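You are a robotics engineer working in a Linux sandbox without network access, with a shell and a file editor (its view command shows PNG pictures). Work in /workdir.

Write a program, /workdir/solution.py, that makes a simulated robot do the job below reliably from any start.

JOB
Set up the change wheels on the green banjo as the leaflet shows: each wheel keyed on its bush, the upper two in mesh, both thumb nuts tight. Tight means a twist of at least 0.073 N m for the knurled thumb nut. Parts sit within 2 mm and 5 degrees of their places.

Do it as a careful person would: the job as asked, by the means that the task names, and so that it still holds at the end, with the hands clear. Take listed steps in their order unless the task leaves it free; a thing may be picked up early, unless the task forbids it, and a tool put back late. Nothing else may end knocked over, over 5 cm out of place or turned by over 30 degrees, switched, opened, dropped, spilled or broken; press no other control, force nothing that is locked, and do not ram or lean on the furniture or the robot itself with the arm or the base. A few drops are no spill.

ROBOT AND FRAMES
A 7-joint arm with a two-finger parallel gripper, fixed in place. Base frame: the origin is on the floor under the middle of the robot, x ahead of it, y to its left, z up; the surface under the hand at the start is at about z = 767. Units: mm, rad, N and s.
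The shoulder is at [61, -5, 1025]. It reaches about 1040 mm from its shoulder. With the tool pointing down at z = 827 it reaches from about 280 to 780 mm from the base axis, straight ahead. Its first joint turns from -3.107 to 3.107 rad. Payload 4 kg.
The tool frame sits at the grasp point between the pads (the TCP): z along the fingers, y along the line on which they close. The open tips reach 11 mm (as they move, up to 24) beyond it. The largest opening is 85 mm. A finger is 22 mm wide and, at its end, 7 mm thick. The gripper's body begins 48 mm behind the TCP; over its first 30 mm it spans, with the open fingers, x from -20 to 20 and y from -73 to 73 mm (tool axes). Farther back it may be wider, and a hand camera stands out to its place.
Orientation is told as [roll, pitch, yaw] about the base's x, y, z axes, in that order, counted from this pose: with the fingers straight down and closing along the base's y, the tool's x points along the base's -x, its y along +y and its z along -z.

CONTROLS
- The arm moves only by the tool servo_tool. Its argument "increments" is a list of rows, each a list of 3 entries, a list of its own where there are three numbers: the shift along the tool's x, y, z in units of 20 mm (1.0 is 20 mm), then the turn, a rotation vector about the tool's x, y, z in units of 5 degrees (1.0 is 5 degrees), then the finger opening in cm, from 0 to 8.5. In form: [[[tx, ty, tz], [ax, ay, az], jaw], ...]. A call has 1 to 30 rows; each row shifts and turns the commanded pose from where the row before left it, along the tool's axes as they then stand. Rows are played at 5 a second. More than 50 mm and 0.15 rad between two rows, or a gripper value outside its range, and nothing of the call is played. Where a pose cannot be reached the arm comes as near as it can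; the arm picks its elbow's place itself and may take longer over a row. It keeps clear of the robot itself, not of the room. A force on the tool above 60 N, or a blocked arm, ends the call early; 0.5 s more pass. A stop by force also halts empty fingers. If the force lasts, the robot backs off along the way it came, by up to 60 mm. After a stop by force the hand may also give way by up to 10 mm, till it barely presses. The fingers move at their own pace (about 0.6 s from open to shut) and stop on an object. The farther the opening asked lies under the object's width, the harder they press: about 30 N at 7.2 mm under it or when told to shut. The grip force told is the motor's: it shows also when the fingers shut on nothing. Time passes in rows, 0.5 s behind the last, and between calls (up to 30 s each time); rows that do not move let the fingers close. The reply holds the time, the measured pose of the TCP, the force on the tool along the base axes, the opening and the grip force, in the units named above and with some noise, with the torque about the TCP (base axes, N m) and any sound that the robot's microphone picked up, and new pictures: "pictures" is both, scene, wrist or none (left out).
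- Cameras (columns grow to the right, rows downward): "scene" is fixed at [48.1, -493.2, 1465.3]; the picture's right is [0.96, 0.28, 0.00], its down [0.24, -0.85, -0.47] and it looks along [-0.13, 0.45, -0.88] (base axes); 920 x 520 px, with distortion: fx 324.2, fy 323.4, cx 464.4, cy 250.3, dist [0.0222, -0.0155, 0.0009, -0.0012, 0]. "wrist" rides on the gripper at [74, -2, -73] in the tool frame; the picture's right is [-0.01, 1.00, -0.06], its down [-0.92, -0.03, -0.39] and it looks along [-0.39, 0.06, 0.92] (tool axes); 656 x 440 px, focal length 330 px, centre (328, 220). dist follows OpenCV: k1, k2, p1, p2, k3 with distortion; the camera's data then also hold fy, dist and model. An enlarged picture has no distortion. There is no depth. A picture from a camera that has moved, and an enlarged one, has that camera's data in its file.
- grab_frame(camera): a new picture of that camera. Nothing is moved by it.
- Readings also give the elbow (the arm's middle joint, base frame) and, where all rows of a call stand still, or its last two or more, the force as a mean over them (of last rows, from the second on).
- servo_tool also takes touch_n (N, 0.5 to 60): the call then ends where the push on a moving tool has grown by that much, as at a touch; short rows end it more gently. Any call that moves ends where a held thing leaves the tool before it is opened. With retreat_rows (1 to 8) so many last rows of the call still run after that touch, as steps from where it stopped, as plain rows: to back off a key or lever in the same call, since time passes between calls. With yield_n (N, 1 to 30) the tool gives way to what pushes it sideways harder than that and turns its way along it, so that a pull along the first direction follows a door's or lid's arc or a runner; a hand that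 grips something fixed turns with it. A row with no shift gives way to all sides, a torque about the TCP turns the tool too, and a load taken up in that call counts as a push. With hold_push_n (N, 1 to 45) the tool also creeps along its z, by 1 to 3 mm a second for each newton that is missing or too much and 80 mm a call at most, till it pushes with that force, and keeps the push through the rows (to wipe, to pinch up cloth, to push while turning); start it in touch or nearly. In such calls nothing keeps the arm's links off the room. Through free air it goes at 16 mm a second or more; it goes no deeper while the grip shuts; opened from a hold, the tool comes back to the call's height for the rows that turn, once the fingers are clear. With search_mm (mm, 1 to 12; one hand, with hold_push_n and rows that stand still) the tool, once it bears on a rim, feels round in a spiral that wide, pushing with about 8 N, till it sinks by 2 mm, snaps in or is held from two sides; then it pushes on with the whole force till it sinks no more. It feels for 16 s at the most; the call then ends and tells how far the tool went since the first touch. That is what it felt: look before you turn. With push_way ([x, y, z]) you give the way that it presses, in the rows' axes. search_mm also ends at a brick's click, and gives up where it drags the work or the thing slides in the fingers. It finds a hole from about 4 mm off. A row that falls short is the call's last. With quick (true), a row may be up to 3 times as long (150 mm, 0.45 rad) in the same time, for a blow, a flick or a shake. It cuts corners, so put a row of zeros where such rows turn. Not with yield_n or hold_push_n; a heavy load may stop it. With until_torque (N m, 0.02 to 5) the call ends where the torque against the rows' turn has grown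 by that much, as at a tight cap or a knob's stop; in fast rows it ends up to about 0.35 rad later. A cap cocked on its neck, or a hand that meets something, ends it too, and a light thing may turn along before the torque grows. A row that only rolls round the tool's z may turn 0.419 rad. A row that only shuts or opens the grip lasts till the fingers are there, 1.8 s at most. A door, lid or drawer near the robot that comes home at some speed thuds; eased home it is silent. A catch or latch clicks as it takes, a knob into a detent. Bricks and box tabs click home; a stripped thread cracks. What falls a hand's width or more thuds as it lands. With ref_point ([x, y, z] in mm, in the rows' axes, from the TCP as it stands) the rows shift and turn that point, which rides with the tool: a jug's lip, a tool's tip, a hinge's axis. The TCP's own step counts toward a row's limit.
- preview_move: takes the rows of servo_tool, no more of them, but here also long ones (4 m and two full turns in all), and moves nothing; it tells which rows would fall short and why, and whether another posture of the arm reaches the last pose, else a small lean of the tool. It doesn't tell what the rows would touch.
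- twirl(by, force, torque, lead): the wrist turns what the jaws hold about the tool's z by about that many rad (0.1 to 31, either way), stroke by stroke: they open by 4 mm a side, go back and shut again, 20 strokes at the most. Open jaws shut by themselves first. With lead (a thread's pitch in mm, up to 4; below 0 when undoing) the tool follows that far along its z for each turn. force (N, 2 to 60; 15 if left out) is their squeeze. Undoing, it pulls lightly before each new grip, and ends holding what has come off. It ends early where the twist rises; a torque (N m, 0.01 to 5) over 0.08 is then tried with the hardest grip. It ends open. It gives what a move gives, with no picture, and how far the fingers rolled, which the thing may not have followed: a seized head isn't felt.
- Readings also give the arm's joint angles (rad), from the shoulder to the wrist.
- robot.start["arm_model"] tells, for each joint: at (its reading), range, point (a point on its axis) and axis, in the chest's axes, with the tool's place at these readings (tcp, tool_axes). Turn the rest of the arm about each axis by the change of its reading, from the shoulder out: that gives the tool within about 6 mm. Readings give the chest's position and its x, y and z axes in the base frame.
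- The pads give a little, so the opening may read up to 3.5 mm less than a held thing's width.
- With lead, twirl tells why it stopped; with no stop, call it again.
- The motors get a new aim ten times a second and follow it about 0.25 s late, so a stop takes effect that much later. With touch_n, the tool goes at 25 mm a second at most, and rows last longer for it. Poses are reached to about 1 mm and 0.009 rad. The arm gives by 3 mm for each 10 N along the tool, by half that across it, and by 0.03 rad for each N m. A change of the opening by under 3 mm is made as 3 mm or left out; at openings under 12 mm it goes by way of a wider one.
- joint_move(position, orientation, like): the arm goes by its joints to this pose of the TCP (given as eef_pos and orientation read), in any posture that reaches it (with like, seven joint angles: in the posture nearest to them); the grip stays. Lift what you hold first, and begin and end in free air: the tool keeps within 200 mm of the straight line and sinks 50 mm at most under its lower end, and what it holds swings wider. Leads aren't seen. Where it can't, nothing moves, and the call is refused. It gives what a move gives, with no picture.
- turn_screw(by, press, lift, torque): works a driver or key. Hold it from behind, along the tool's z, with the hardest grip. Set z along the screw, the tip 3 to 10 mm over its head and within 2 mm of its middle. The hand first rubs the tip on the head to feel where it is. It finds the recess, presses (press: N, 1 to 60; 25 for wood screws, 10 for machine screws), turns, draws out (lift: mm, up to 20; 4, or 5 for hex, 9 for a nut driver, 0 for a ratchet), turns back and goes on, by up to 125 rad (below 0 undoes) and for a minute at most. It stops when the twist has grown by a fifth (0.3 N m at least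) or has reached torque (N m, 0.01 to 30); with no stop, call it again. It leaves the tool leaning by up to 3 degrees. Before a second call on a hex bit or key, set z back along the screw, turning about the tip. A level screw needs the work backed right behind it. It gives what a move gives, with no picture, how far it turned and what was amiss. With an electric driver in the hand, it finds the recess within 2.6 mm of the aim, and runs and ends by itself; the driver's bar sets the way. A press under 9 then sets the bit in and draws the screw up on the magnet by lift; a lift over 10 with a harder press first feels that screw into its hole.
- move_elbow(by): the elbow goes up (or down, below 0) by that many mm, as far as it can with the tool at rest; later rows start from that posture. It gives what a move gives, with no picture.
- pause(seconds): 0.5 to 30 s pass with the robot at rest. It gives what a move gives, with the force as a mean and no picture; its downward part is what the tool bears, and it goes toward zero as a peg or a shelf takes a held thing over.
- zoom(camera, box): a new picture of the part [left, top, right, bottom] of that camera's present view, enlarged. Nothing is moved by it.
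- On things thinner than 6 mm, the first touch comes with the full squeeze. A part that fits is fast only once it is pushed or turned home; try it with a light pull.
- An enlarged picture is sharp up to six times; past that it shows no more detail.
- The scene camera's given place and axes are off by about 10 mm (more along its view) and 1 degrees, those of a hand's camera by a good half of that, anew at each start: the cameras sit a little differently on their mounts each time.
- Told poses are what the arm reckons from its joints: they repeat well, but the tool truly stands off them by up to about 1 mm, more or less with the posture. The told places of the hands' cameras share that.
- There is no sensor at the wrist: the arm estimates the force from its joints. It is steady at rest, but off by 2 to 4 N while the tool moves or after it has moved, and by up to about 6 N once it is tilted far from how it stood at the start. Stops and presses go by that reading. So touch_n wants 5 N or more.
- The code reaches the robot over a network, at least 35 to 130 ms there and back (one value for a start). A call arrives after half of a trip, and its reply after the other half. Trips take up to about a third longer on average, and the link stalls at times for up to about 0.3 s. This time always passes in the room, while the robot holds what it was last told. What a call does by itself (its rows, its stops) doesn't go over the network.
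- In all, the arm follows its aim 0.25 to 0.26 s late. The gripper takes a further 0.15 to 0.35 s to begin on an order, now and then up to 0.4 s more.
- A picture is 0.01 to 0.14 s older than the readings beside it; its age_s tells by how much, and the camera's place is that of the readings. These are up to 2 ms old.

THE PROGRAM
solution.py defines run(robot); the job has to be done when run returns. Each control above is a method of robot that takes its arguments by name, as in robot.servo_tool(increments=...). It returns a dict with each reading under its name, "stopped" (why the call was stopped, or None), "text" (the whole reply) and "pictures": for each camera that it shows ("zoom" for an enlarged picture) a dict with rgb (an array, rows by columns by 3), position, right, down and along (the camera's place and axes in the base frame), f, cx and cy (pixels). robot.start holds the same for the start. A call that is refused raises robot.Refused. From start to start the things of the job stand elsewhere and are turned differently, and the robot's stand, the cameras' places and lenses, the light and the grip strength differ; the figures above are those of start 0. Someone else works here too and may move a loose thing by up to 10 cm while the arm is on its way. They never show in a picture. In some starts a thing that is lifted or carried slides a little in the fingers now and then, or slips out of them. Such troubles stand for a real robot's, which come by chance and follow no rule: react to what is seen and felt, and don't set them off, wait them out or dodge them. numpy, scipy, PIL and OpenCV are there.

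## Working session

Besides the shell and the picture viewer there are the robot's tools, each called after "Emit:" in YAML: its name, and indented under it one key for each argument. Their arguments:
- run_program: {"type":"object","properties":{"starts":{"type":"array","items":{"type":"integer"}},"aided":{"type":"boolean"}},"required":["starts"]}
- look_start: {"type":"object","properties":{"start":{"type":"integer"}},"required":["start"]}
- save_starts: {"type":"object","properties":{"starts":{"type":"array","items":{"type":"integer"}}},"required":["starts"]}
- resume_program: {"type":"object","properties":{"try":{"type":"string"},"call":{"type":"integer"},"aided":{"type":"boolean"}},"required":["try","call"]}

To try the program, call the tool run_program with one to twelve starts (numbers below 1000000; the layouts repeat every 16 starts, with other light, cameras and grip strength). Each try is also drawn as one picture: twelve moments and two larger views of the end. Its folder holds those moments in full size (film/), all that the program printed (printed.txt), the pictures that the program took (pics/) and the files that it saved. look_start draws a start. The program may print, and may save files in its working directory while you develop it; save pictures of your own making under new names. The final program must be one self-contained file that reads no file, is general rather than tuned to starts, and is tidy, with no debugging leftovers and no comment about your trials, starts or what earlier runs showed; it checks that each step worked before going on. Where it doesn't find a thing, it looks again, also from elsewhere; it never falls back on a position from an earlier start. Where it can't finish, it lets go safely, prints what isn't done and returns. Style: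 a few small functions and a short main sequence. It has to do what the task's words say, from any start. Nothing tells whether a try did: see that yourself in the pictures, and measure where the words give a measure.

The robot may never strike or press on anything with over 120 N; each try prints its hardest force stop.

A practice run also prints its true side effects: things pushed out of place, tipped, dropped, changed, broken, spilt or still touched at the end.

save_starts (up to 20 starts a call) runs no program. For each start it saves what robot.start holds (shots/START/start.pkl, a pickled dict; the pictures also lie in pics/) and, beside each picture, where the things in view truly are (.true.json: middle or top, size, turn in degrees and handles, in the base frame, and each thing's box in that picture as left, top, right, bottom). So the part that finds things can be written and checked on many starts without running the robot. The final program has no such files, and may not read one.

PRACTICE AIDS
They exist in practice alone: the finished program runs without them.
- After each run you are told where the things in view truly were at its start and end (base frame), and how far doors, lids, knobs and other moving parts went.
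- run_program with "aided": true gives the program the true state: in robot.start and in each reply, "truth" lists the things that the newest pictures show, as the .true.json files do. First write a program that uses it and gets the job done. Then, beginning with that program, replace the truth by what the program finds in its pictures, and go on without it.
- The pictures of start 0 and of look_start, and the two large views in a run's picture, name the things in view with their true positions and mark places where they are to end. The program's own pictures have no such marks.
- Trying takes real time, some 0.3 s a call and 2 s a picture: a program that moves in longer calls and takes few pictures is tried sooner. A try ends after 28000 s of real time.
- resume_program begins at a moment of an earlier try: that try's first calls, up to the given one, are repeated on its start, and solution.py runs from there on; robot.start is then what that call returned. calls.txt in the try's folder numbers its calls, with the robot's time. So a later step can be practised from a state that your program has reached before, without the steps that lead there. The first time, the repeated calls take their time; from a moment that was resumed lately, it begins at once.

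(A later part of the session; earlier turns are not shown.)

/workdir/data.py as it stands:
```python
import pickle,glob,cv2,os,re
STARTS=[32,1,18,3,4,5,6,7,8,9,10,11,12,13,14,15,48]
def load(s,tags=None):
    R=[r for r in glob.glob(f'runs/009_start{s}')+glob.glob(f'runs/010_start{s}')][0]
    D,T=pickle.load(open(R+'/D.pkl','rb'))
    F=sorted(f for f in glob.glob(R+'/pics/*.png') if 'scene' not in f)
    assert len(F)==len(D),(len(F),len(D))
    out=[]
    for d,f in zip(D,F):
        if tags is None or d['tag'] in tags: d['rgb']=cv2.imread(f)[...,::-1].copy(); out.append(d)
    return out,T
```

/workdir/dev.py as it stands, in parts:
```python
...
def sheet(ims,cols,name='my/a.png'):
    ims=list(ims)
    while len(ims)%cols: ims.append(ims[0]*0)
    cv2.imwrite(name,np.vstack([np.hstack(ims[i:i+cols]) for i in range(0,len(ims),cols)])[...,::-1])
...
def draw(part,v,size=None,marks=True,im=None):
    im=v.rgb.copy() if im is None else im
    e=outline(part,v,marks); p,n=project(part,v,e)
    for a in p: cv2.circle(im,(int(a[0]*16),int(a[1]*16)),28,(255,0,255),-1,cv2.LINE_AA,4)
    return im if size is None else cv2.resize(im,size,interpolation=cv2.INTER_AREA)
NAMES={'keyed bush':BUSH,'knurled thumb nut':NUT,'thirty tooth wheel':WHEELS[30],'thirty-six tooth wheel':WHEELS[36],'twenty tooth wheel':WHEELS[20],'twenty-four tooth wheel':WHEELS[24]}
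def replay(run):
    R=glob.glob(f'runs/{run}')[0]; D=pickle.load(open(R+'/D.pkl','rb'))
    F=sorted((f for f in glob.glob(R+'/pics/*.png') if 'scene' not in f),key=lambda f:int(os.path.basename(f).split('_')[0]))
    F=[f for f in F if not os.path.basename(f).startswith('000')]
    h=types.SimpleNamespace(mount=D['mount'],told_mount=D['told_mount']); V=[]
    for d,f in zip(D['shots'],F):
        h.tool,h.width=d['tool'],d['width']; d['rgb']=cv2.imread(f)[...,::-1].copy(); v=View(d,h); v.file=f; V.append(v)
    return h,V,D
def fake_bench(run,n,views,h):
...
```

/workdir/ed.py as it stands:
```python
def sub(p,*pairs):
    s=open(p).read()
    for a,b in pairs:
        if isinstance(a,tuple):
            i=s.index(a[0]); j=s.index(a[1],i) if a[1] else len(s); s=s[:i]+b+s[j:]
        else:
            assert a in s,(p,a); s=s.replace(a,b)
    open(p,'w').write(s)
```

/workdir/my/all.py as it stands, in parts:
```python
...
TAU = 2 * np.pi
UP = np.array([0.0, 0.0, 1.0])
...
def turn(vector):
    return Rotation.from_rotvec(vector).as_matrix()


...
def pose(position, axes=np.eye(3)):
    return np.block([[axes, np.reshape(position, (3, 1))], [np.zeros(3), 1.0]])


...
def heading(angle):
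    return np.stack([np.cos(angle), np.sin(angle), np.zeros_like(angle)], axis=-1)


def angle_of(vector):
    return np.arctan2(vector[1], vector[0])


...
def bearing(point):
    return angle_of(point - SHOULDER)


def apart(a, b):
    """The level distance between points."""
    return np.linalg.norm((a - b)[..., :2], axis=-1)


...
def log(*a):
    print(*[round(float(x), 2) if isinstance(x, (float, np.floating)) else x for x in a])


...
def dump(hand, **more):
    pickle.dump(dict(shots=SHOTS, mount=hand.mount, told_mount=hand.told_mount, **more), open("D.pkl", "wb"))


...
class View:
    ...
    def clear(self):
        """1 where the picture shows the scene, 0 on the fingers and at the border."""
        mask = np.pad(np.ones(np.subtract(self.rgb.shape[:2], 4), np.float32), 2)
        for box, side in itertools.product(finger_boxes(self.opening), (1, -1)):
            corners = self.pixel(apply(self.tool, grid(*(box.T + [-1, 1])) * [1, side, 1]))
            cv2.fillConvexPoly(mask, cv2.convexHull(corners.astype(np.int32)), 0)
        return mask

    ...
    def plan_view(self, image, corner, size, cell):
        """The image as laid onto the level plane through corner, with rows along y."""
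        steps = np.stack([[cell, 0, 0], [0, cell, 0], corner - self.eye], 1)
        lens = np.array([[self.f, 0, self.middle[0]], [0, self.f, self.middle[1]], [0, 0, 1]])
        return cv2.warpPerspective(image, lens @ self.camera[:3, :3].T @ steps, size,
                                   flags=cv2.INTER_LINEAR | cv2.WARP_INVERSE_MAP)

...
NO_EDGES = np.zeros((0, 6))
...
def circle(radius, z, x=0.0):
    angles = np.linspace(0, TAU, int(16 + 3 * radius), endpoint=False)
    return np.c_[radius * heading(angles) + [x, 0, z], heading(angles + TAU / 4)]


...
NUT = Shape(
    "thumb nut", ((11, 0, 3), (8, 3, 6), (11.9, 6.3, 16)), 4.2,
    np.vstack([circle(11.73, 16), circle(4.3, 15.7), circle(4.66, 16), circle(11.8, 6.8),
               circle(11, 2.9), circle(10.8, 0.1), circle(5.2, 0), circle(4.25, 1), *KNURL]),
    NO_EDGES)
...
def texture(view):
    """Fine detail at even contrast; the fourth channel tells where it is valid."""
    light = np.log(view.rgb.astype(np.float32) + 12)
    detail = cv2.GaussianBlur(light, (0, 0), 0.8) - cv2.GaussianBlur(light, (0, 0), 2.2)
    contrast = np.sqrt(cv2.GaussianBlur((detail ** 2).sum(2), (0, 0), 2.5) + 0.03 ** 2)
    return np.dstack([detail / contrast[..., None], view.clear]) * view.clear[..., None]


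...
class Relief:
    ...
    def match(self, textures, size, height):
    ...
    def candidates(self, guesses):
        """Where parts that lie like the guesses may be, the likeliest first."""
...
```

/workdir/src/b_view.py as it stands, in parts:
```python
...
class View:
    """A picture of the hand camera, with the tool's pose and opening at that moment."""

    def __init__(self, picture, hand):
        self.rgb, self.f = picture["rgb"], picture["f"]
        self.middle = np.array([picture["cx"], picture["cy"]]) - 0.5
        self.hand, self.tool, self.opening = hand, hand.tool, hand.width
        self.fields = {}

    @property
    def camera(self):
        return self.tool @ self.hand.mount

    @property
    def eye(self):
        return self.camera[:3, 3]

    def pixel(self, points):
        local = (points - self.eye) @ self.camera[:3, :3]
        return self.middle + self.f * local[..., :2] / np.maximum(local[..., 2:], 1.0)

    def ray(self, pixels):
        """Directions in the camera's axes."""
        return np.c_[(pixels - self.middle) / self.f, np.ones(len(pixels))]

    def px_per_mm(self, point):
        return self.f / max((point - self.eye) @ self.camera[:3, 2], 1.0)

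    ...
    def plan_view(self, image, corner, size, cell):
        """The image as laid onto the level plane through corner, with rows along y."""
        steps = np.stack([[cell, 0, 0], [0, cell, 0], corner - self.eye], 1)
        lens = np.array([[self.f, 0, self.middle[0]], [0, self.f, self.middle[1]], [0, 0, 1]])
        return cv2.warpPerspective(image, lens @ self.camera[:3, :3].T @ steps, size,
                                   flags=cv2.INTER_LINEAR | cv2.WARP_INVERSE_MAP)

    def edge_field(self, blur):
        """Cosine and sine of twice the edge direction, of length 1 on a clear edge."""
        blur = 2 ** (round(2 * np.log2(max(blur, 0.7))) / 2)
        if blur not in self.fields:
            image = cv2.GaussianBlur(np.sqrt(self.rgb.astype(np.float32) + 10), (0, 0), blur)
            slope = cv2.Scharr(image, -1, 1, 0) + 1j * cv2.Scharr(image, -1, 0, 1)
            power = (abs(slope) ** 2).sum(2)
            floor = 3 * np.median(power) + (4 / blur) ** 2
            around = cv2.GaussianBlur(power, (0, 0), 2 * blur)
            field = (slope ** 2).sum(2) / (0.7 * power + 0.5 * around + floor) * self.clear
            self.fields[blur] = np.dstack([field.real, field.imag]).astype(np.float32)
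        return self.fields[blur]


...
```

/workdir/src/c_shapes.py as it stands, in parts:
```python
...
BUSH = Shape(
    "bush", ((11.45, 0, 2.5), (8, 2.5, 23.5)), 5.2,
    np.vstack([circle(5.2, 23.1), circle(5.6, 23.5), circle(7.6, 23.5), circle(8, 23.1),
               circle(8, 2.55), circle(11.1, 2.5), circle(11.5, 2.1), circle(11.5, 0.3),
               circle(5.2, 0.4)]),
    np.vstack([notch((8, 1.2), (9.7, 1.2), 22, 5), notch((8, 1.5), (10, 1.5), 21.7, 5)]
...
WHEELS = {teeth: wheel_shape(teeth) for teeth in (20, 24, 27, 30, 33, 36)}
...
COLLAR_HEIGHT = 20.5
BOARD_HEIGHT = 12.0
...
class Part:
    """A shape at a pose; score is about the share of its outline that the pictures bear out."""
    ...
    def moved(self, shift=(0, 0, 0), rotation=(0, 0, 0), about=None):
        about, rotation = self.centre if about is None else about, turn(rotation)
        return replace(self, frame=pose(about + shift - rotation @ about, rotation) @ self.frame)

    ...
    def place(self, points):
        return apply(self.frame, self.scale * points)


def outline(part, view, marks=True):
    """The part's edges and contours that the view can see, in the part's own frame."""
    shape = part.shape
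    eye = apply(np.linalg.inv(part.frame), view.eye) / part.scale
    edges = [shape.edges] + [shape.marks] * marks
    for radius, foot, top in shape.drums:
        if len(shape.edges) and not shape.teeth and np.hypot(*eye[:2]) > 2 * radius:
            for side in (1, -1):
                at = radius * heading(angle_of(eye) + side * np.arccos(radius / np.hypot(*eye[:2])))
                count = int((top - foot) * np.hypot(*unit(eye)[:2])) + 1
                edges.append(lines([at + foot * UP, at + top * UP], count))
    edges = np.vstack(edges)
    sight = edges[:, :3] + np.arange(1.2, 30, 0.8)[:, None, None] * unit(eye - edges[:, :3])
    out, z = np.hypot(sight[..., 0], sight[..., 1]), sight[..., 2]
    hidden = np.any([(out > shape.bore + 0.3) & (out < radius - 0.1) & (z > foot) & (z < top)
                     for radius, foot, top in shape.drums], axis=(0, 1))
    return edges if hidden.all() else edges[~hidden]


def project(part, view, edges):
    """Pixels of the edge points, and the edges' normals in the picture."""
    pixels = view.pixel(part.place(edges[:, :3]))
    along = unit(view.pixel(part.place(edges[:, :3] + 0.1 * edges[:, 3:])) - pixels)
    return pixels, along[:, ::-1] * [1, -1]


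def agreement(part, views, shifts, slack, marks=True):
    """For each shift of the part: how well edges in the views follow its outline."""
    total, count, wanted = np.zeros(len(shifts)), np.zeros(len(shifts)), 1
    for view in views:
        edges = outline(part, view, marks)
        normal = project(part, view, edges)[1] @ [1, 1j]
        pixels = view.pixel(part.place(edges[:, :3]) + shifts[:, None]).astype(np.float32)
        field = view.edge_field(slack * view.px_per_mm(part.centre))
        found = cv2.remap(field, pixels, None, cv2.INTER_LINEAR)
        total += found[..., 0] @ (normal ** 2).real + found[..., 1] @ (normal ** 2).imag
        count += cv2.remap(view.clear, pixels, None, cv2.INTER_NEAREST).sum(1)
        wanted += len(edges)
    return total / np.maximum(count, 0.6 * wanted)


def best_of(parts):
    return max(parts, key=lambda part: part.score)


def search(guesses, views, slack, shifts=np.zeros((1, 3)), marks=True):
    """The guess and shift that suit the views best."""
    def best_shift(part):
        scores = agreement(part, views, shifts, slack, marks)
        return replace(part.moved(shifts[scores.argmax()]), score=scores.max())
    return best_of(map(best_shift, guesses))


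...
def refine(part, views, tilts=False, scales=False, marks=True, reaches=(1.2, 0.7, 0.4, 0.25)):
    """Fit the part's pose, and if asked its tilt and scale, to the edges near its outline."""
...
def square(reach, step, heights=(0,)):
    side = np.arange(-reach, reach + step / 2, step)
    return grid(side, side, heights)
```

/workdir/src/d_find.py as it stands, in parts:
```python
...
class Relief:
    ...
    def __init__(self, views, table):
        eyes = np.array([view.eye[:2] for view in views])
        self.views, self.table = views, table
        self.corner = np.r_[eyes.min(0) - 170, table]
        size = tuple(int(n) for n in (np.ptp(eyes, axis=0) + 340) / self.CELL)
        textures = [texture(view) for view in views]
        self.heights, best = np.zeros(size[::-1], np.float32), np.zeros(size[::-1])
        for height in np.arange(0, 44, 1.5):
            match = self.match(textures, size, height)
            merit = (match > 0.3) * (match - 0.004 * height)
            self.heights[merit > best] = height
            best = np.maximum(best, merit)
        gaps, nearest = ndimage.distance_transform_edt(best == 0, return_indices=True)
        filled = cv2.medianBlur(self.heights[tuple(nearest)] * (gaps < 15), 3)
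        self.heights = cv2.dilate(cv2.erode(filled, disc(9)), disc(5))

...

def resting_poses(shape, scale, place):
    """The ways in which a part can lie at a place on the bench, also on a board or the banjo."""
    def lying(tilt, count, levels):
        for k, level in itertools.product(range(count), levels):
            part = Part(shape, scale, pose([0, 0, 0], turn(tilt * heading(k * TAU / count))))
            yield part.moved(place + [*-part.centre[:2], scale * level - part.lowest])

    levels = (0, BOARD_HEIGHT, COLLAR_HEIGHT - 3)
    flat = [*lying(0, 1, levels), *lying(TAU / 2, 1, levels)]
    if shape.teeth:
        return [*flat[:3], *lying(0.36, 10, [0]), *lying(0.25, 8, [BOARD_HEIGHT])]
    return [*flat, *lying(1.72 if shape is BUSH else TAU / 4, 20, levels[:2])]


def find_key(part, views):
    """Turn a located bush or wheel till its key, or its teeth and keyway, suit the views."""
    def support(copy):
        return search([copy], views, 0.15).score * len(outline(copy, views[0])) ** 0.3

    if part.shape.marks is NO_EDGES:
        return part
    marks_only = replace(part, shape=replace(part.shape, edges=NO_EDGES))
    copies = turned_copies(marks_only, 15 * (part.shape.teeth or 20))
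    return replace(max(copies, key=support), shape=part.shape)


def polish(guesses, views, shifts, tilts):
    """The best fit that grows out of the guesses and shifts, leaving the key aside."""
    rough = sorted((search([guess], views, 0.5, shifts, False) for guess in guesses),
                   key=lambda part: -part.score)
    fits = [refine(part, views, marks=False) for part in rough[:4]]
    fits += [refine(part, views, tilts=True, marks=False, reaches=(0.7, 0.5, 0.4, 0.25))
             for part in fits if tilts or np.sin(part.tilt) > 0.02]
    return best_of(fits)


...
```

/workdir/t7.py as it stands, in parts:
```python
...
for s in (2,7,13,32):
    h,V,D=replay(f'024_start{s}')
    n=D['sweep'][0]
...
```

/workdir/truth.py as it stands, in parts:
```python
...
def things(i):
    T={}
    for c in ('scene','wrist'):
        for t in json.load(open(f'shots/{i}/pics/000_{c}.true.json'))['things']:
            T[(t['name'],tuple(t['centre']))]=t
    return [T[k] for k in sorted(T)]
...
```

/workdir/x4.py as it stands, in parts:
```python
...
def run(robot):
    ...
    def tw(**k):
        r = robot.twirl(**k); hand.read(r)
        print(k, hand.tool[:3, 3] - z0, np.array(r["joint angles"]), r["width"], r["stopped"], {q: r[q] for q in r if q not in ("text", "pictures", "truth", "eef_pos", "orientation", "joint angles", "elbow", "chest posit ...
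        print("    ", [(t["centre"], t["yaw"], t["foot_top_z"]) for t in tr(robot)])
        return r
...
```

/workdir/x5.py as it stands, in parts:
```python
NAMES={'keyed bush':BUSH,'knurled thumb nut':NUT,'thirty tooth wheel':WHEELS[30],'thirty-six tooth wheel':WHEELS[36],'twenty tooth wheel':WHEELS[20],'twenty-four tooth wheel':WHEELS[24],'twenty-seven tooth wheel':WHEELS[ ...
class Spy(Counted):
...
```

View /workdir/my/a.png

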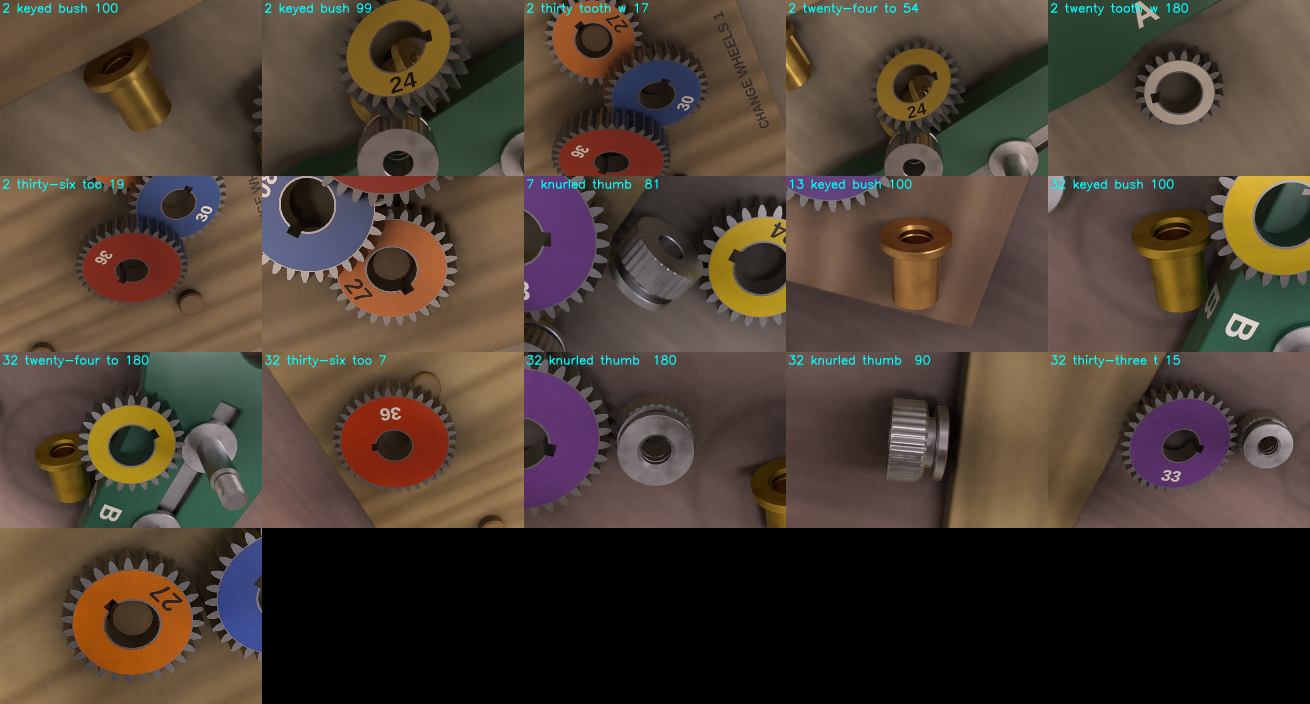

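```bash
cd /workdir && python - <<'E'
from ed import sub
sub('src/b_view.py',
 (("    def pixel(self","    def ray("),'''    @property
    def lens(self):
        """The matrix that takes a line of sight to its pixel times its depth."""
        return np.c_[self.f * np.eye(3, 2), [*self.middle, 1]] @ self.camera[:3, :3].T

    def pixel(self, points):
        scaled = (points - self.eye) @ self.lens.T
        return scaled[..., :2] / np.maximum(scaled[..., 2:], 1.0)

'''),
 (("        lens = np.array([[self.f, 0","    def edge_field"),'''        return cv2.warpPerspective(image, self.lens @ steps, size,
                                   flags=cv2.INTER_LINEAR | cv2.WARP_INVERSE_MAP)

'''),
 ('"""Cosine and sine of twice the edge direction, of length 1 on a clear edge."""','"""Cosine and sine of twice the edge direction (of length 1 on a clear edge), and the mask."""'),
 ("np.dstack([field.real, field.imag]).astype","np.dstack([field.real, field.imag, self.clear]).astype"))
sub('src/c_shapes.py',
 (("        edges = outline(part, view, marks)\n        normal =","        wanted += len(edges)"),'''        edges = outline(part, view, marks, 1 + int(3 * slack))
        normal = project(part, view, edges)[1] @ [1, 1j]
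        sight = np.float32(view.lens @ (part.place(edges[:, :3]) - view.eye).T)
        x, y, depth = sight[:, None] + np.float32(view.lens @ shifts.T)[..., None]
        field = view.edge_field(slack * view.px_per_mm(part.centre))
        found = cv2.remap(field, x / depth, y / depth, cv2.INTER_LINEAR)
        total += found[..., 0] @ (normal ** 2).real + found[..., 1] @ (normal ** 2).imag
        count += found[..., 2].sum(1)
'''),
 ("def outline(part, view, marks=True):","def outline(part, view, marks=True, stride=1):"),
 ("    edges = np.vstack(edges)\n","    edges = np.vstack(edges)[::stride]\n"))
sub('src/d_find.py',
 (("def resting_poses","def find_key"),'''def tilted(shape, scale, tilt, count):
    """Parts about the origin that lean by this much, in so many directions."""
    parts = [Part(shape, scale, pose([0, 0, 0], turn(tilt * heading(k * TAU / count))))
             for k in range(count)]
    return [part.moved(-part.centre) for part in parts]


def resting_poses(shape, scale, table):
    """The usual ways for a part to lie: on the bench, a board, the banjo or a wheel."""
    def lying(tilt, count, levels):
        return [part.moved((table + scale * level - part.lowest) * UP)
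                for part in tilted(shape, scale, tilt, count) for level in levels]

    levels = (0, BOARD_HEIGHT, COLLAR_HEIGHT - 3, BOARD_HEIGHT + 10, COLLAR_HEIGHT + 23)
    if shape.teeth:
        return lying(0, 1, levels) + lying(0.33, 10, levels[:3]) + lying(0.7, 14, levels[:1])
    on_side = lying(1.74 if shape is BUSH else TAU / 4, 20, levels[:3])
    return lying(0, 1, levels) + lying(TAU / 2, 1, levels) + on_side


'''),
 (("def polish",None),'''def polish(guesses, views, shifts, tilts, slack=0.5, tries=4):
    """The best fit that grows out of the guesses and shifts, leaving the key aside."""
    rough = sorted((search([guess], views, slack, shifts, False) for guess in guesses),
                   key=lambda part: -part.score)
    fits = [refine(part, views, marks=False, reaches=(1.2, 0.7)) for part in rough[:tries]]
    return best_of(refine(part, views, tilts, marks=False, reaches=(2 * slack, 0.7, 0.4, 0.25))
                   for part in fits)


def with_key(part, views):
    return refine(find_key(part, views), views, np.sin(part.tilt) > 0.03, reaches=(0.4, 0.25))


def recognise(shape, scale, place, views):
    """The pose of a part near the place, whichever way it lies."""
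    guesses = [part.moved(place) for tilt in np.radians(range(0, 91 if shape.teeth else 181, 10))
               for part in tilted(shape, scale, tilt, int(36 * np.sin(tilt)) + 1)]
    shifts = square(10, 1.25, (-8, -4, 0, 4, 8))
    return with_key(polish(guesses, views, shifts, True, 0.7, 12), views)


'''),
 ("np.arange(0, 44, 1.5)","np.arange(0, 64, 1.5)"),("(match - 0.004 * height)","(match - 0.003 * height)"))
E
cat > t8.py <<'E'
import sys,time
from dev import *
NAMES.update({'twenty-seven tooth wheel':WHEELS[27],'thirty-three tooth wheel':WHEELS[33]})
rng=np.random.default_rng(0); ims=[]
for s in sys.argv[2:]:
    h,V,D=replay(f'024_start{s}'); b=fake_bench(f'024_start{s}',0,V[:1],h)
    for t,i in D['close']:
        if sys.argv[1]=='odd' and t['tilt']<3: continue
        if sys.argv[1]=='small' and 'wheel' in t['name']: continue
        sh=NAMES[t['name']]; c=np.array(t['centre']); t0=time.time()
        p=recognise(sh,b.scale,c+rng.uniform(-5,5,3),V[i:i+2])
        print(s,sh.name,t['tilt'],'->',round(np.degrees(p.tilt)),p.centre-c,'%.2f'%p.score,'%.1fs'%(time.time()-t0),flush=True)
        if p.score<.6: ims+=[draw(p,v,(328,220)) for v in V[i:i+2]]
if ims: sheet(ims,4,f'my/a{sys.argv[2]}.png')
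E
export OMP_NUM_THREADS=1 OPENBLAS_NUM_THREADS=1; python t8.py all 2 7 > my/o1 2>&1 & python t8.py all 13 32 > my/o2 2>&1; wait; cat my/o1 my/o2
```

```text
2 bush 100 -> 100 [-0.59 -0.08 -0.6 ] 0.61 4.6s
2 bush 99 -> 145 [-12.39  -3.01   8.38] 0.25 5.0s
2 30 tooth wheel 17 -> 17 [-0.13 -0.18  0.17] 0.65 3.0s
2 24 tooth wheel 54 -> 53 [-0.72 -0.62  0.13] 0.86 2.3s
2 20 tooth wheel 180 -> 1 [-0.51 -0.41 -0.06] 0.91 2.5s
2 36 tooth wheel 19 -> 19 [-0.75 -0.45  0.26] 0.82 2.7s
2 thumb nut 0 -> 1 [ 0.09 -0.04 -0.63] 0.59 4.6s
2 thumb nut 0 -> 0 [-0.81 -0.    0.25] 0.69 4.5s
2 33 tooth wheel 0 -> 1 [ 0.36 -0.13  0.2 ] 0.76 2.6s
2 27 tooth wheel 0 -> 1 [ 0.03 -0.07  0.17] 0.69 2.5s
7 bush 0 -> 0 [ 0.84 -0.77  0.03] 0.73 4.3s
7 bush 0 -> 1 [ 0.54 -0.83  0.16] 0.77 4.1s
7 30 tooth wheel 0 -> 1 [ 0.34 -0.56 -0.23] 0.90 2.3s
7 24 tooth wheel 0 -> 1 [ 0.26 -0.33  0.29] 0.90 2.2s
7 20 tooth wheel 0 -> 1 [ 0.83 -0.69 -0.2 ] 0.95 2.0s
7 36 tooth wheel 0 -> 0 [ 0.43 -0.86 -0.19] 0.80 2.6s
7 thumb nut 0 -> 2 [ 0.37 -0.5   0.07] 0.57 4.4s
7 thumb nut 81 -> 82 [-0.17 -0.32  0.65] 0.53 4.2s
7 33 tooth wheel 0 -> 0 [-0.14 -0.35 -0.03] 0.83 2.7s
7 27 tooth wheel 0 -> 1 [ 0.83 -0.9   0.28] 0.88 2.2s
13 bush 100 -> 100 [ 0.3  -1.01 -0.09] 0.62 4.9s
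13 bush 0 -> 1 [ 0.18 -0.42 -0.53] 0.53 4.7s
13 30 tooth wheel 0 -> 0 [ 0.28 -1.01  0.26] 0.74 2.6s
13 24 tooth wheel 0 -> 1 [-0.01 -0.89  0.13] 0.79 2.5s
13 20 tooth wheel 0 -> 1 [ 0.59 -0.42  0.74] 0.62 2.4s
13 36 tooth wheel 0 -> 1 [ 0.55 -0.73  0.47] 0.76 2.7s
13 thumb nut 0 -> 0 [-0.22 -0.76  0.62] 0.70 4.4s
13 thumb nut 0 -> 1 [-0.29 -0.73  0.69] 0.67 4.4s
13 33 tooth wheel 0 -> 1 [-0.06 -0.22  0.42] 0.80 2.6s
13 27 tooth wheel 0 -> 1 [ 0.28 -1.03  0.53] 0.81 2.6s
32 bush 100 -> 100 [ 0.18 -0.66  0.57] 0.52 4.0s
32 bush 0 -> 0 [-1.14 -0.55  1.24] 0.71 4.3s
32 30 tooth wheel 0 -> 0 [-0.39 -1.34  1.59] 0.88 2.1s
32 24 tooth wheel 180 -> 1 [-0.52 -0.46  0.55] 0.87 2.1s
32 20 tooth wheel 0 -> 1 [-0.09 -0.43  0.82] 0.92 2.0s
32 36 tooth wheel 7 -> 7 [-0.69 -0.39  0.83] 0.84 2.4s
32 thumb nut 180 -> 179 [-0.38 -0.86  1.12] 0.50 4.0s
32 thumb nut 90 -> 90 [-0.27 -0.25  0.29] 0.60 4.2s
32 33 tooth wheel 15 -> 14 [-0.51 -0.68  1.31] 0.73 2.8s
32 27 tooth wheel 0 -> 0 [-0.58 -1.33  1.41] 0.90 2.4s
```

```bash
cd /workdir && cat > t9.py <<'E'
import sys,time
from dev import *
NAMES.update({'twenty-seven tooth wheel':WHEELS[27],'thirty-three tooth wheel':WHEELS[33]})
rng=np.random.default_rng(0)
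near={20:[24],24:[20,30],27:[24,30],30:[24,36],33:[30,36],36:[30]}
for s in sys.argv[1:]:
    h,V,D=replay(f'024_start{s}'); b=fake_bench(f'024_start{s}',0,V[:1],h)
    for t,i in D['close']:
        sh=NAMES[t['name']]; c=np.array(t['centre']); out=[]
        for o in ([sh]+[WHEELS[k] for k in near[sh.teeth]]+([NUT,BUSH] if sh.teeth==20 else []) if sh.teeth else [NUT if sh is BUSH else BUSH,WHEELS[20]]):
            p=recognise(o,b.scale,c+rng.uniform(-5,5,3),V[i:i+2])
            m=search([replace(p,shape=replace(o,edges=NO_EDGES))],V[i:i+2],.15).score if o.teeth else 0
            out.append('%s %.2f/%.2f'%(o.name[:5],p.score,m))
        print(s,sh.name,t['tilt'],out,flush=True)
E
export OMP_NUM_THREADS=1 OPENBLAS_NUM_THREADS=1; python t9.py 2 7 > my/o1 2>&1 & python t9.py 13 32 > my/o2 2>&1; wait; cat my/o1 my/o2
cat > t10.py <<'E'
import sys,time
from dev import *
for s in sys.argv[1:]:
    h,V,D=replay(f'024_start{s}')
    z=[i for i,v in enumerate(V) if 'zoom' in v.file][0]
    for tag,sw in (('before',V[z-32:z]),('after',V[slice(*D['sweep'])])):
        t0=time.time(); b=fake_bench(f'024_start{s}',0,sw,h); out=['%.0fs'%(time.time()-t0)]
        for n,sh in NAMES.items():
            t0=time.time(); C=b.relief.candidates(resting_poses(sh,b.scale,b.table))
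            r=[]
            for t in D[tag]:
                if t['name']==n:
                    k=[j for j,c in enumerate(C) if np.abs(c.centre-t['centre']).max()<10]
                    r.append('%d(%.2f)'%(k[0],C[k[0]].score) if k else 'none')
            f=[c.score for c in C if not any(t['name']==n and np.abs(c.centre-t['centre']).max()<10 for t in D[tag])][0]
            out.append('%s %s f%.2f %.0fs'%(sh.name[:4],' '.join(r),f,time.time()-t0))
        print(s,tag,' | '.join(out),flush=True)
E

```

```text
2 bush 100 ['thumb 0.32/0.00', '20 to 0.18/0.06']
2 bush 99 ['thumb 0.20/0.00', '20 to 0.35/0.35']
2 30 tooth wheel 17 ['30 to 0.65/0.62', '24 to 0.42/0.33', '36 to 0.24/0.13']
2 24 tooth wheel 54 ['24 to 0.86/0.82', '20 to 0.33/0.05', '30 to 0.34/0.18']
2 20 tooth wheel 180 ['20 to 0.91/0.91', '24 to 0.40/0.29', 'thumb 0.21/0.00', 'bush 0.19/0.00']
2 36 tooth wheel 19 ['36 to 0.82/0.80', '30 to 0.30/0.20']
2 thumb nut 0 ['bush 0.34/0.00', '20 to 0.28/0.32']
2 thumb nut 0 ['bush 0.39/0.00', '20 to 0.38/0.37']
2 33 tooth wheel 0 ['33 to 0.76/0.79', '30 to 0.26/0.14', '36 to 0.24/0.21']
2 27 tooth wheel 0 ['27 to 0.69/0.68', '24 to 0.33/0.20', '30 to 0.25/0.20']
7 bush 0 ['thumb 0.27/0.00', '20 to 0.15/0.11']
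7 bush 0 ['thumb 0.26/0.00', '20 to 0.34/0.29']
7 30 tooth wheel 0 ['30 to 0.90/0.94', '24 to 0.39/0.25', '36 to 0.31/0.17']
7 24 tooth wheel 0 ['24 to 0.90/0.92', '20 to 0.35/0.07', '30 to 0.36/0.23']
7 20 tooth wheel 0 ['20 to 0.95/0.96', '24 to 0.39/0.26', 'thumb 0.23/0.00', 'bush 0.23/0.00']
7 36 tooth wheel 0 ['36 to 0.77/0.71', '30 to 0.31/0.19']
7 thumb nut 0 ['bush 0.32/0.00', '20 to 0.16/0.10']
7 thumb nut 81 ['bush 0.21/0.00', '20 to 0.34/0.36']
7 33 tooth wheel 0 ['33 to 0.83/0.89', '30 to 0.29/0.18', '36 to 0.25/0.24']
7 27 tooth wheel 0 ['27 to 0.88/0.89', '24 to 0.40/0.27', '30 to 0.24/0.18']
13 bush 100 ['thumb 0.30/0.00', '20 to 0.80/0.73']
13 bush 0 ['thumb 0.34/0.00', '20 to 0.29/0.09']
13 30 tooth wheel 0 ['30 to 0.74/0.74', '24 to 0.33/0.19', '36 to 0.28/0.16']
13 24 tooth wheel 0 ['24 to 0.79/0.77', '20 to 0.33/0.12', '30 to 0.31/0.16']
13 20 tooth wheel 0 ['20 to 0.61/0.52', '24 to 0.27/0.14', 'thumb 0.18/0.00', 'bush 0.26/0.00']
13 36 tooth wheel 0 ['36 to 0.77/0.73', '30 to 0.31/0.18']
13 thumb nut 0 ['bush 0.43/0.00', '20 to 0.36/0.34']
13 thumb nut 0 ['bush 0.43/0.00', '20 to 0.17/0.03']
13 33 tooth wheel 0 ['33 to 0.80/0.87', '30 to 0.26/0.14', '36 to 0.25/0.21']
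13 27 tooth wheel 0 ['27 to 0.81/0.86', '24 to 0.31/0.16', '30 to 0.42/0.39']
32 bush 100 ['thumb 0.24/0.00', '20 to 0.27/0.32']
32 bush 0 ['thumb 0.24/0.00', '20 to 0.22/0.06']
32 30 tooth wheel 0 ['30 to 0.89/0.94', '24 to 0.37/0.24', '36 to 0.26/0.13']
32 24 tooth wheel 180 ['24 to 0.87/0.88', '20 to 0.34/0.06', '30 to 0.26/0.08']
32 20 tooth wheel 0 ['20 to 0.92/0.95', '24 to 0.37/0.25', 'thumb 0.19/0.00', 'bush 0.22/0.00']
32 36 tooth wheel 7 ['36 to 0.84/0.80', '30 to 0.34/0.21']
32 thumb nut 180 ['bush 0.35/0.00', '20 to 0.30/0.29']
32 thumb nut 90 ['bush 0.22/0.00', '20 to 0.10/0.23']
32 33 tooth wheel 15 ['33 to 0.73/0.76', '30 to 0.25/0.15', '36 to 0.21/0.14']
32 27 tooth wheel 0 ['27 to 0.90/0.93', '24 to 0.41/0.27', '30 to 0.26/0.14']
```

```bash
cd /workdir && export OMP_NUM_THREADS=1 OPENBLAS_NUM_THREADS=1; python t10.py 2 7 > my/o1 2>&1 & python t10.py 13 32 > my/o2 2>&1; wait; cat my/o1 my/o2
```

```text
2 before 13s | bush 1(0.59) 0(0.69) f0.48 10s | thum 0(0.64) 1(0.62) f0.47 9s | 30 t 2(0.47) f0.53 3s | 36 t 0(0.66) f0.50 2s | 20 t 0(0.65) f0.57 3s | 24 t 0(0.67) f0.48 3s
2 after 8s | bush none none f0.59 9s | thum 1(0.57) 0(0.59) f0.42 7s | 30 t 1(0.47) f0.50 3s | 36 t 0(0.53) f0.43 2s | 20 t 1(0.60) f0.61 3s | 24 t 0(0.52) f0.48 3s
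7 before 11s | bush 1(0.77) 0(0.80) f0.56 11s | thum 0(0.63) 8(0.31) f0.45 9s | 30 t 1(0.53) f0.53 3s | 36 t 0(0.65) f0.51 2s | 20 t 0(0.93) f0.54 4s | 24 t 0(0.74) f0.51 4s
7 after 7s | bush 1(0.69) 0(0.72) f0.49 8s | thum 0(0.71) 15(0.25) f0.48 6s | 30 t 0(0.57) f0.48 2s | 36 t 0(0.64) f0.45 2s | 20 t 0(0.68) f0.61 3s | 24 t 0(0.58) f0.49 3s
13 before 12s | bush 1(0.55) 0(0.69) f0.54 13s | thum 2(0.50) 0(0.58) f0.55 11s | 30 t 5(0.46) f0.87 4s | 36 t 0(0.60) f0.54 2s | 20 t 0(0.77) f0.66 5s | 24 t 1(0.67) f0.93 5s
13 after 8s | bush 7(0.41) 0(0.66) f0.63 8s | thum 2(0.48) 0(0.59) f0.54 7s | 30 t 5(0.43) f0.51 2s | 36 t 0(0.56) f0.51 2s | 20 t 1(0.61) f0.66 3s | 24 t 0(0.59) f0.53 3s
32 before 10s | bush 1(0.67) 0(0.68) f0.43 11s | thum 0(0.73) 6(0.28) f0.46 10s | 30 t 0(0.52) f0.47 3s | 36 t 0(0.80) f0.45 2s | 20 t 0(0.73) f0.54 4s | 24 t 0(0.66) f0.46 4s
32 after 6s | bush none 0(0.77) f0.45 7s | thum 0(0.70) 6(0.28) f0.39 7s | 30 t 1(0.52) f0.55 2s | 36 t 0(0.62) f0.47 2s | 20 t 0(0.78) f0.56 3s | 24 t 0(0.61) f0.52 2s
```

```bash
cd /workdir && cat > t11.py <<'E'
import sys,time
from dev import *
for s in sys.argv[1:]:
    h,V,D=replay(f'024_start{s}')
    sw=V[slice(*D['sweep'])]; b=fake_bench(f'024_start{s}',0,sw,h); r=b.relief
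    size=r.heights.shape[::-1]; tex=[texture(v) for v in sw]; Hs=np.arange(0,64,1.5)
    M=np.array([r.match(tex,size,hh) for hh in Hs])
    plan=sum(v.plan_view(v.rgb*v.clear[...,None],r.corner+16*UP,size,1.25) for v in sw)/np.maximum(sum(v.plan_view(v.clear,r.corner+16*UP,size,1.25) for v in sw),1)[...,None]
    pickle.dump((M,r.heights,plan,r.corner,D['after'],b.middle),open(f'my/M{s}.pkl','wb'))
E
export OMP_NUM_THREADS=1; python t11.py 2 7 & python t11.py 13 32; wait
cat > t7.py <<'E'
from dev import *
col=lambda H:cv2.applyColorMap((H*6).clip(0,255).astype(np.uint8),cv2.COLORMAP_TURBO)[...,::-1].copy()
ims=[]
for s in (2,7,13,32):
    M,H,plan,corner,T,mid=pickle.load(open(f'my/M{s}.pkl','rb')); Hs=np.arange(0,64,1.5)
    for im in (plan.astype(np.uint8),col(H),col(M.max(0)*42)):
        for t in T:
            if 'wheel' not in t['name']: cv2.circle(im,tuple(((t['centre']-corner)/1.25)[:2].astype(int)),16,(255,255,255) if t['tilt']<3 else (255,0,255))
        c=((mid-corner)/1.25)[:2]; A=cv2.getRotationMatrix2D(tuple(c),np.degrees(bearing(mid))+90,1); A[:,2]+=[260,150]-c
        ims.append(cv2.warpAffine(im,A,(520,260)))
sheet(ims,3)
E
python t7.py
```

```text
(no output)
```

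View /workdir/my/a.png

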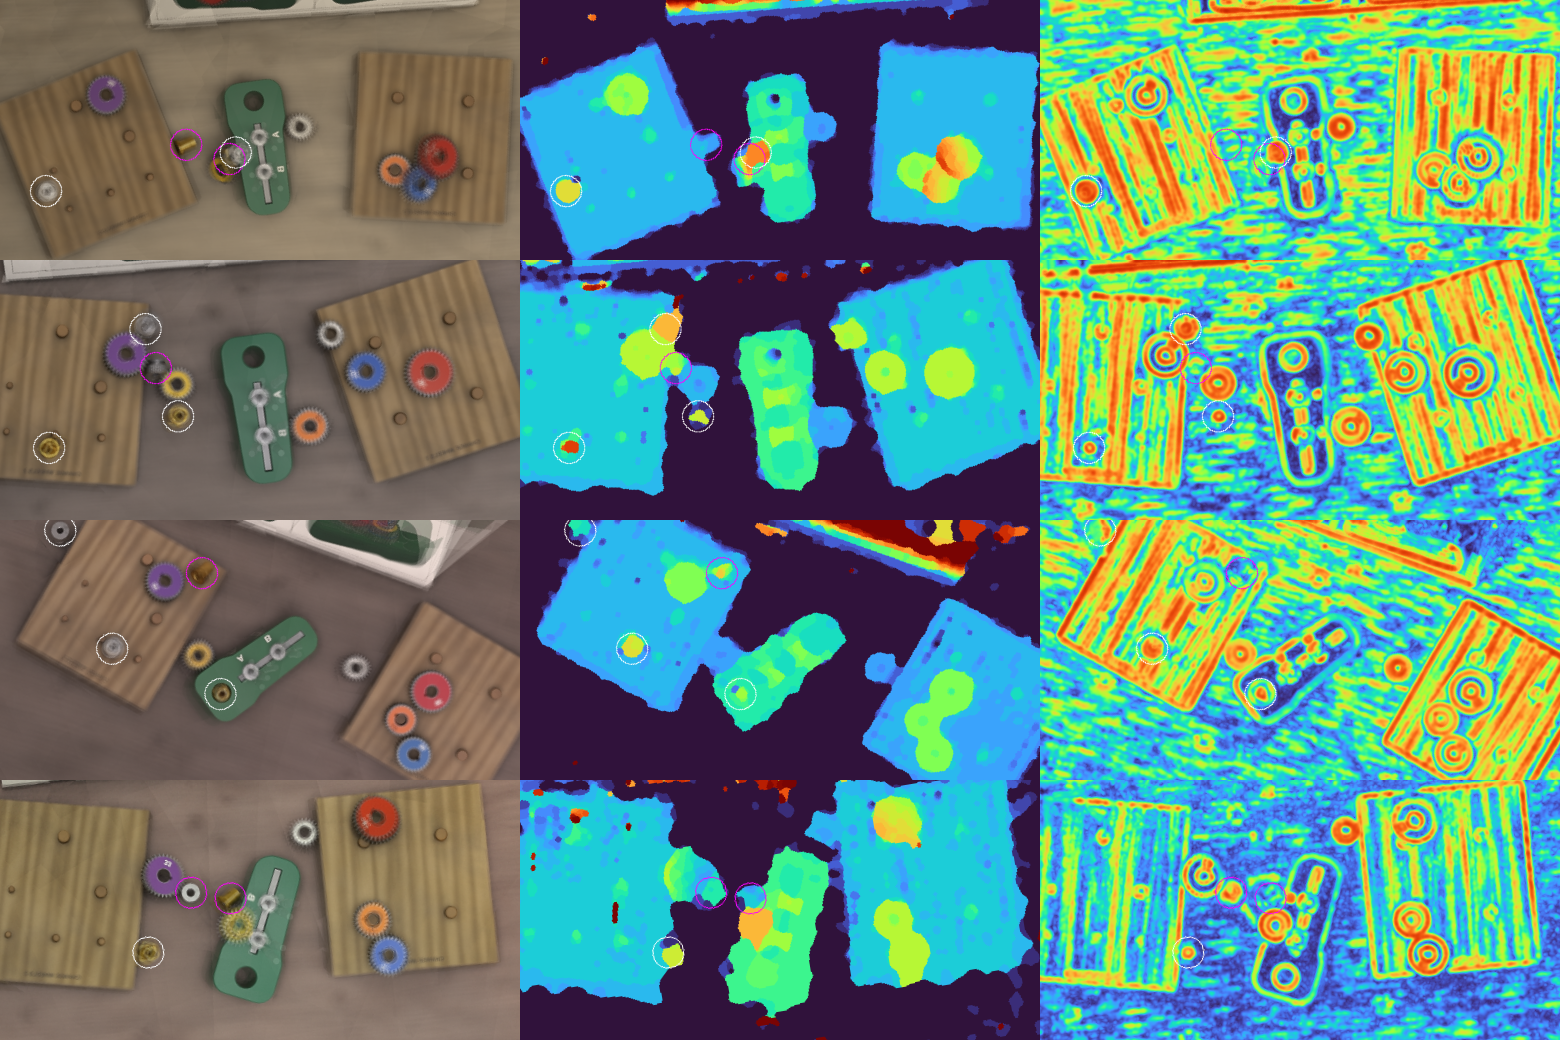

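```bash
cd /workdir
cat truth.py | head -30; ls shots/5 shots/5/pics; python -c "
import json;print(json.load(open('shots/5/pics/000_scene.json')))" | cut -c1-600
```

```text
import json,pickle,numpy as np
def things(i):
    T={}
    for c in ('scene','wrist'):
        for t in json.load(open(f'shots/{i}/pics/000_{c}.true.json'))['things']:
            T[(t['name'],tuple(t['centre']))]=t
    return [T[k] for k in sorted(T)]
def start(i): return pickle.load(open(f'shots/{i}/start.pkl','rb'))
shots/5:
pics
start.pkl

shots/5/pics:
000_scene.json
000_scene.png
000_scene.true.json
000_wrist.json
000_wrist.png
000_wrist.true.json
{'position': [232.6, -649.9, 1475.3], 'right': [0.0054, -1.0, 0.0], 'down': [-0.5458, -0.0029, -0.8379], 'along': [0.8379, 0.0045, -0.5458], 'f': 277.9, 'cx': 469.0, 'cy': 258.2, 'fy': 278.2, 'dist': [0.0235, 0.0017, -0.0013, 0.0008, 0], 'model': 'radial', 'age_s': 0.049}
```

```bash
cd /workdir && cat > t7.py <<'E'
from dev import *
import json,truth
ims=[]
for s in range(16):
    T=truth.things(s); B=[t for t in T if 'banjo' in t['name']]
    if not B: continue
    b=B[0]; c=np.array(b['centre']); c[2]=b['foot_top_z'][0]
    d=json.load(open(f'shots/{s}/pics/000_scene.json')); im=cv2.imread(f'shots/{s}/pics/000_scene.png')[...,::-1]
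    g=np.arange(-750,750,4.); X,Y=np.meshgrid(g,g[50:-50]); a=angle_of(c)
    P=c-Y[...,None]*heading(a)-X[...,None]*heading(a+TAU/4)
    L=(P-d['position'])@np.array([d['right'],d['down'],d['along']]).T
    u=L[...,:2]/np.maximum(L[...,2:],1); r2=np.minimum((u**2).sum(2,keepdims=True),4); k=d.get('dist',[0,0]); u=u*(1+k[0]*r2+k[1]*r2**2)*d['f']+[d['cx'],d['cy']]
    o=cv2.remap(im,u.astype(np.float32),None,cv2.INTER_LINEAR)
    for r in (450,570): cv2.circle(o,(187,137),r//4,(255,0,255))
    cv2.putText(o,str(s),(3,15),0,.5,(255,255,0)); ims.append(o)
sheet(ims,4)
R=[]
for s in range(56):
    T=truth.things(s); B=[t for t in T if 'banjo' in t['name']]
    if B: R.append(int(max(apart(np.array(t['centre']),np.array(B[0]['centre'])) for t in T if t['name'] in NAMES)))
print(sorted(R))
E
python t7.py
```

```text
[287, 287, 287, 288, 288, 288, 288, 302, 302, 302, 302, 303, 303, 303, 307, 307, 307, 315, 315, 316, 316, 320, 320, 320, 331, 331, 331, 331, 332, 332, 332, 332, 332, 332, 333, 346, 346, 346, 348, 348, 348, 348, 349, 349, 349, 360, 360, 360, 382, 382, 384, 384, 386, 391, 392, 393]
```

View /workdir/my/a.png

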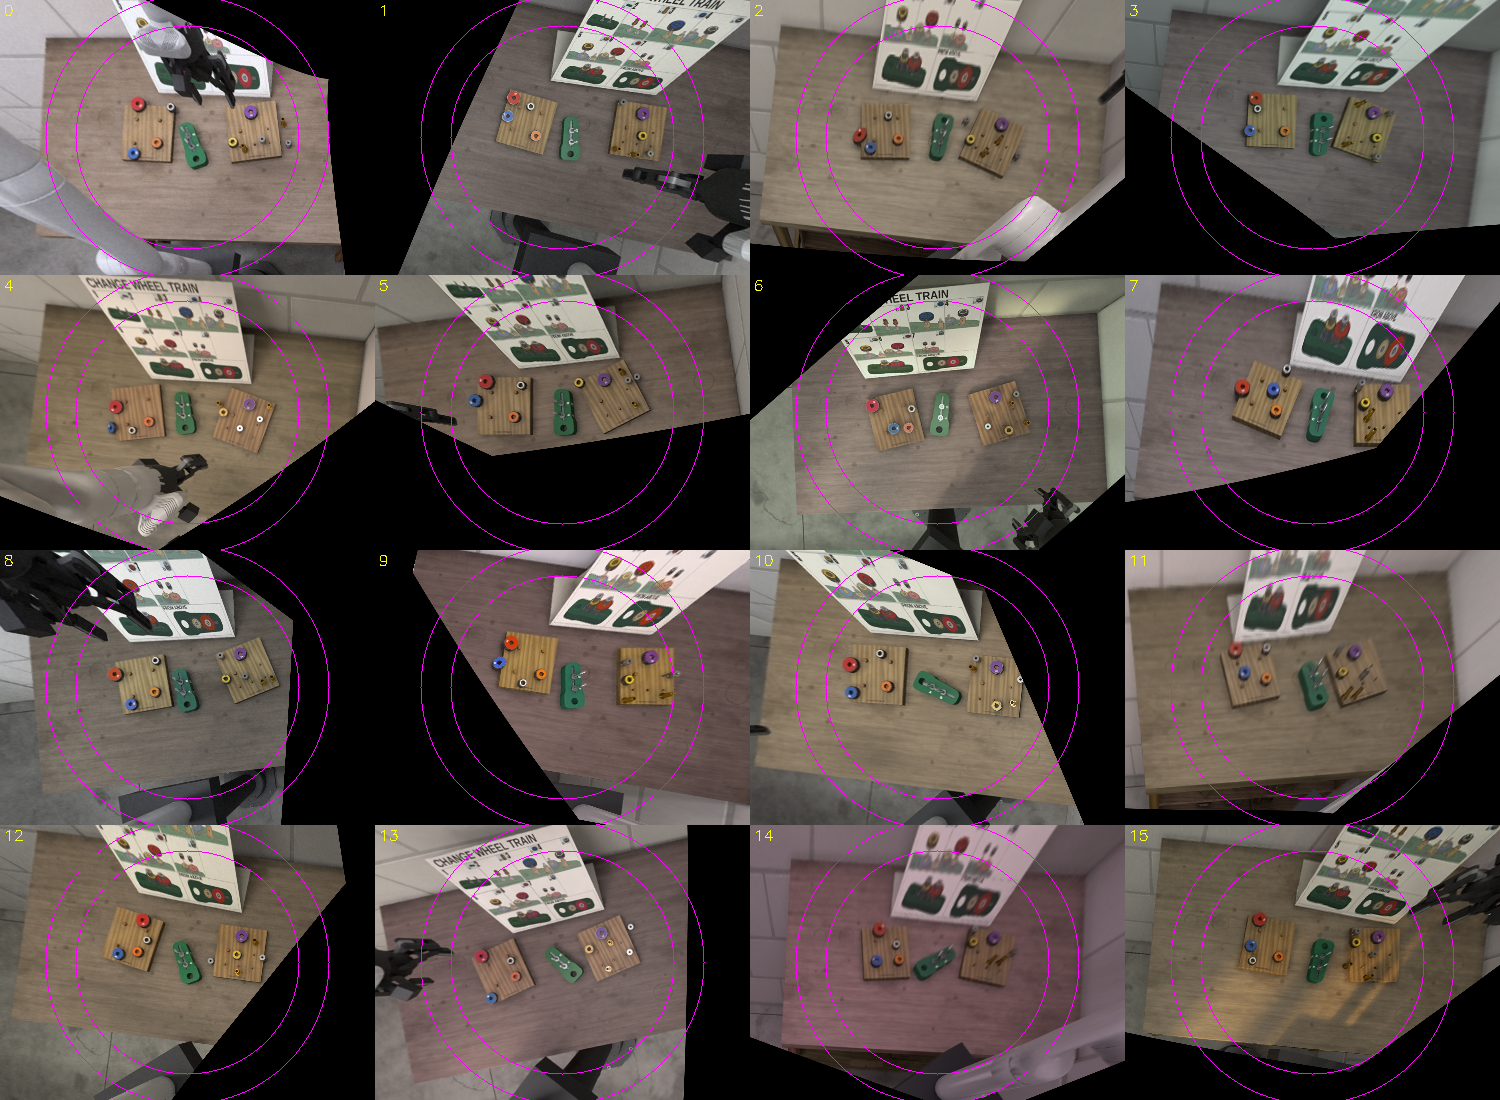

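```bash
cd /workdir && cat > t7.py <<'E'
from dev import *
for s in (2,7,13,32):
    M,H,plan,corner,T,mid=pickle.load(open(f'my/M{s}.pkl','rb'))
    L=np.log(plan+8); sal=np.linalg.norm(L-np.log(cv2.medianBlur(plan.astype(np.uint8),81)+8.),axis=2)
    o=[]
    for t in T:
        r=0.55*NAMES[t['name']].radius+3 if t['name'] in NAMES and 'wheel' in t['name'] else 14 if 'wheel' in t['name'] else 6
        p=((t['centre']+r*heading(np.arange(20)*TAU/20)-corner)/1.25).astype(int)
        o.append('%s %s %.2f'%(t['name'][:11],plan[p[:,1],p[:,0]].mean(0).astype(int),np.median(sal[p[:,1],p[:,0]])))
    bd=abs(H-12)<1.6; tb=(H==0)&(plan.sum(2)>30)
    print(s,o,'board',np.median(plan[bd],0),np.percentile(sal[bd],[50,90]),'table',np.median(plan[tb],0))
E
python t7.py
```

```text
2 ['keyed bush [124  98  45] 0.61', 'keyed bush [103  92  72] 0.27', 'thirty toot [ 79  81 103] 0.65', 'twenty-four [107  87  42] 0.68', 'twenty toot [159 150 134] 0.39', 'thirty-six  [129  51  41] 0.74', 'knurled thu [131 127 117] 0.59', 'knurled thu [156 148 137] 0.81', 'thirty-thre [100  67 107] 0.53', 'twenty-seve [172 104  66] 0.44'] board [119.99  97.36  68.93] [0.1 0.3] table [131.55 116.82  95.39]
7 ['keyed bush [129 108  60] 0.44', 'keyed bush [119  90  36] 0.59', 'thirty toot [ 85 105 165] 0.78', 'twenty-four [189 158  70] 0.83', 'twenty toot [122 116 111] 0.35', 'thirty-six  [176  77  66] 0.47', 'knurled thu [112 106 103] 0.14', 'knurled thu [98 93 92] 0.23', 'thirty-thre [105  73 123] 0.52', 'twenty-seve [203 120  71] 0.68'] board [126.63 104.92  79.19] [0.13 0.3 ] table [111.36  99.64  93.63]
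13 ['keyed bush [99 67 31] 0.79', 'keyed bush [122 105  70] 0.47', 'thirty toot [ 98 120 166] 0.67', 'twenty-four [156 128  84] 0.60', 'twenty toot [154 144 141] 0.78', 'thirty-six  [182  79  87] 0.43', 'knurled thu [130 123 122] 0.54', 'knurled thu [144 134 131] 0.57', 'thirty-thre [119  85 142] 0.53', 'twenty-seve [208 118  88] 0.49'] board [132.94 105.97  85.12] [0.13 0.36] table [104.41  87.75  82.7 ]
32 ['keyed bush [112  95  38] 0.85', 'keyed bush [128 111  56] 0.45', 'thirty toot [104 128 190] 0.72', 'twenty-four [153 143  83] 0.51', 'twenty toot [173 171 160] 0.71', 'thirty-six  [160  61  38] 1.00', 'knurled thu [163 163 158] 0.93', 'knurled thu [147 146 140] 0.62', 'thirty-thre [120  79 137] 0.47', 'twenty-seve [206 134  73] 0.43'] board [139.84 119.84  85.43] [0.13 0.3 ] table [133.94 113.89 102.36]
```

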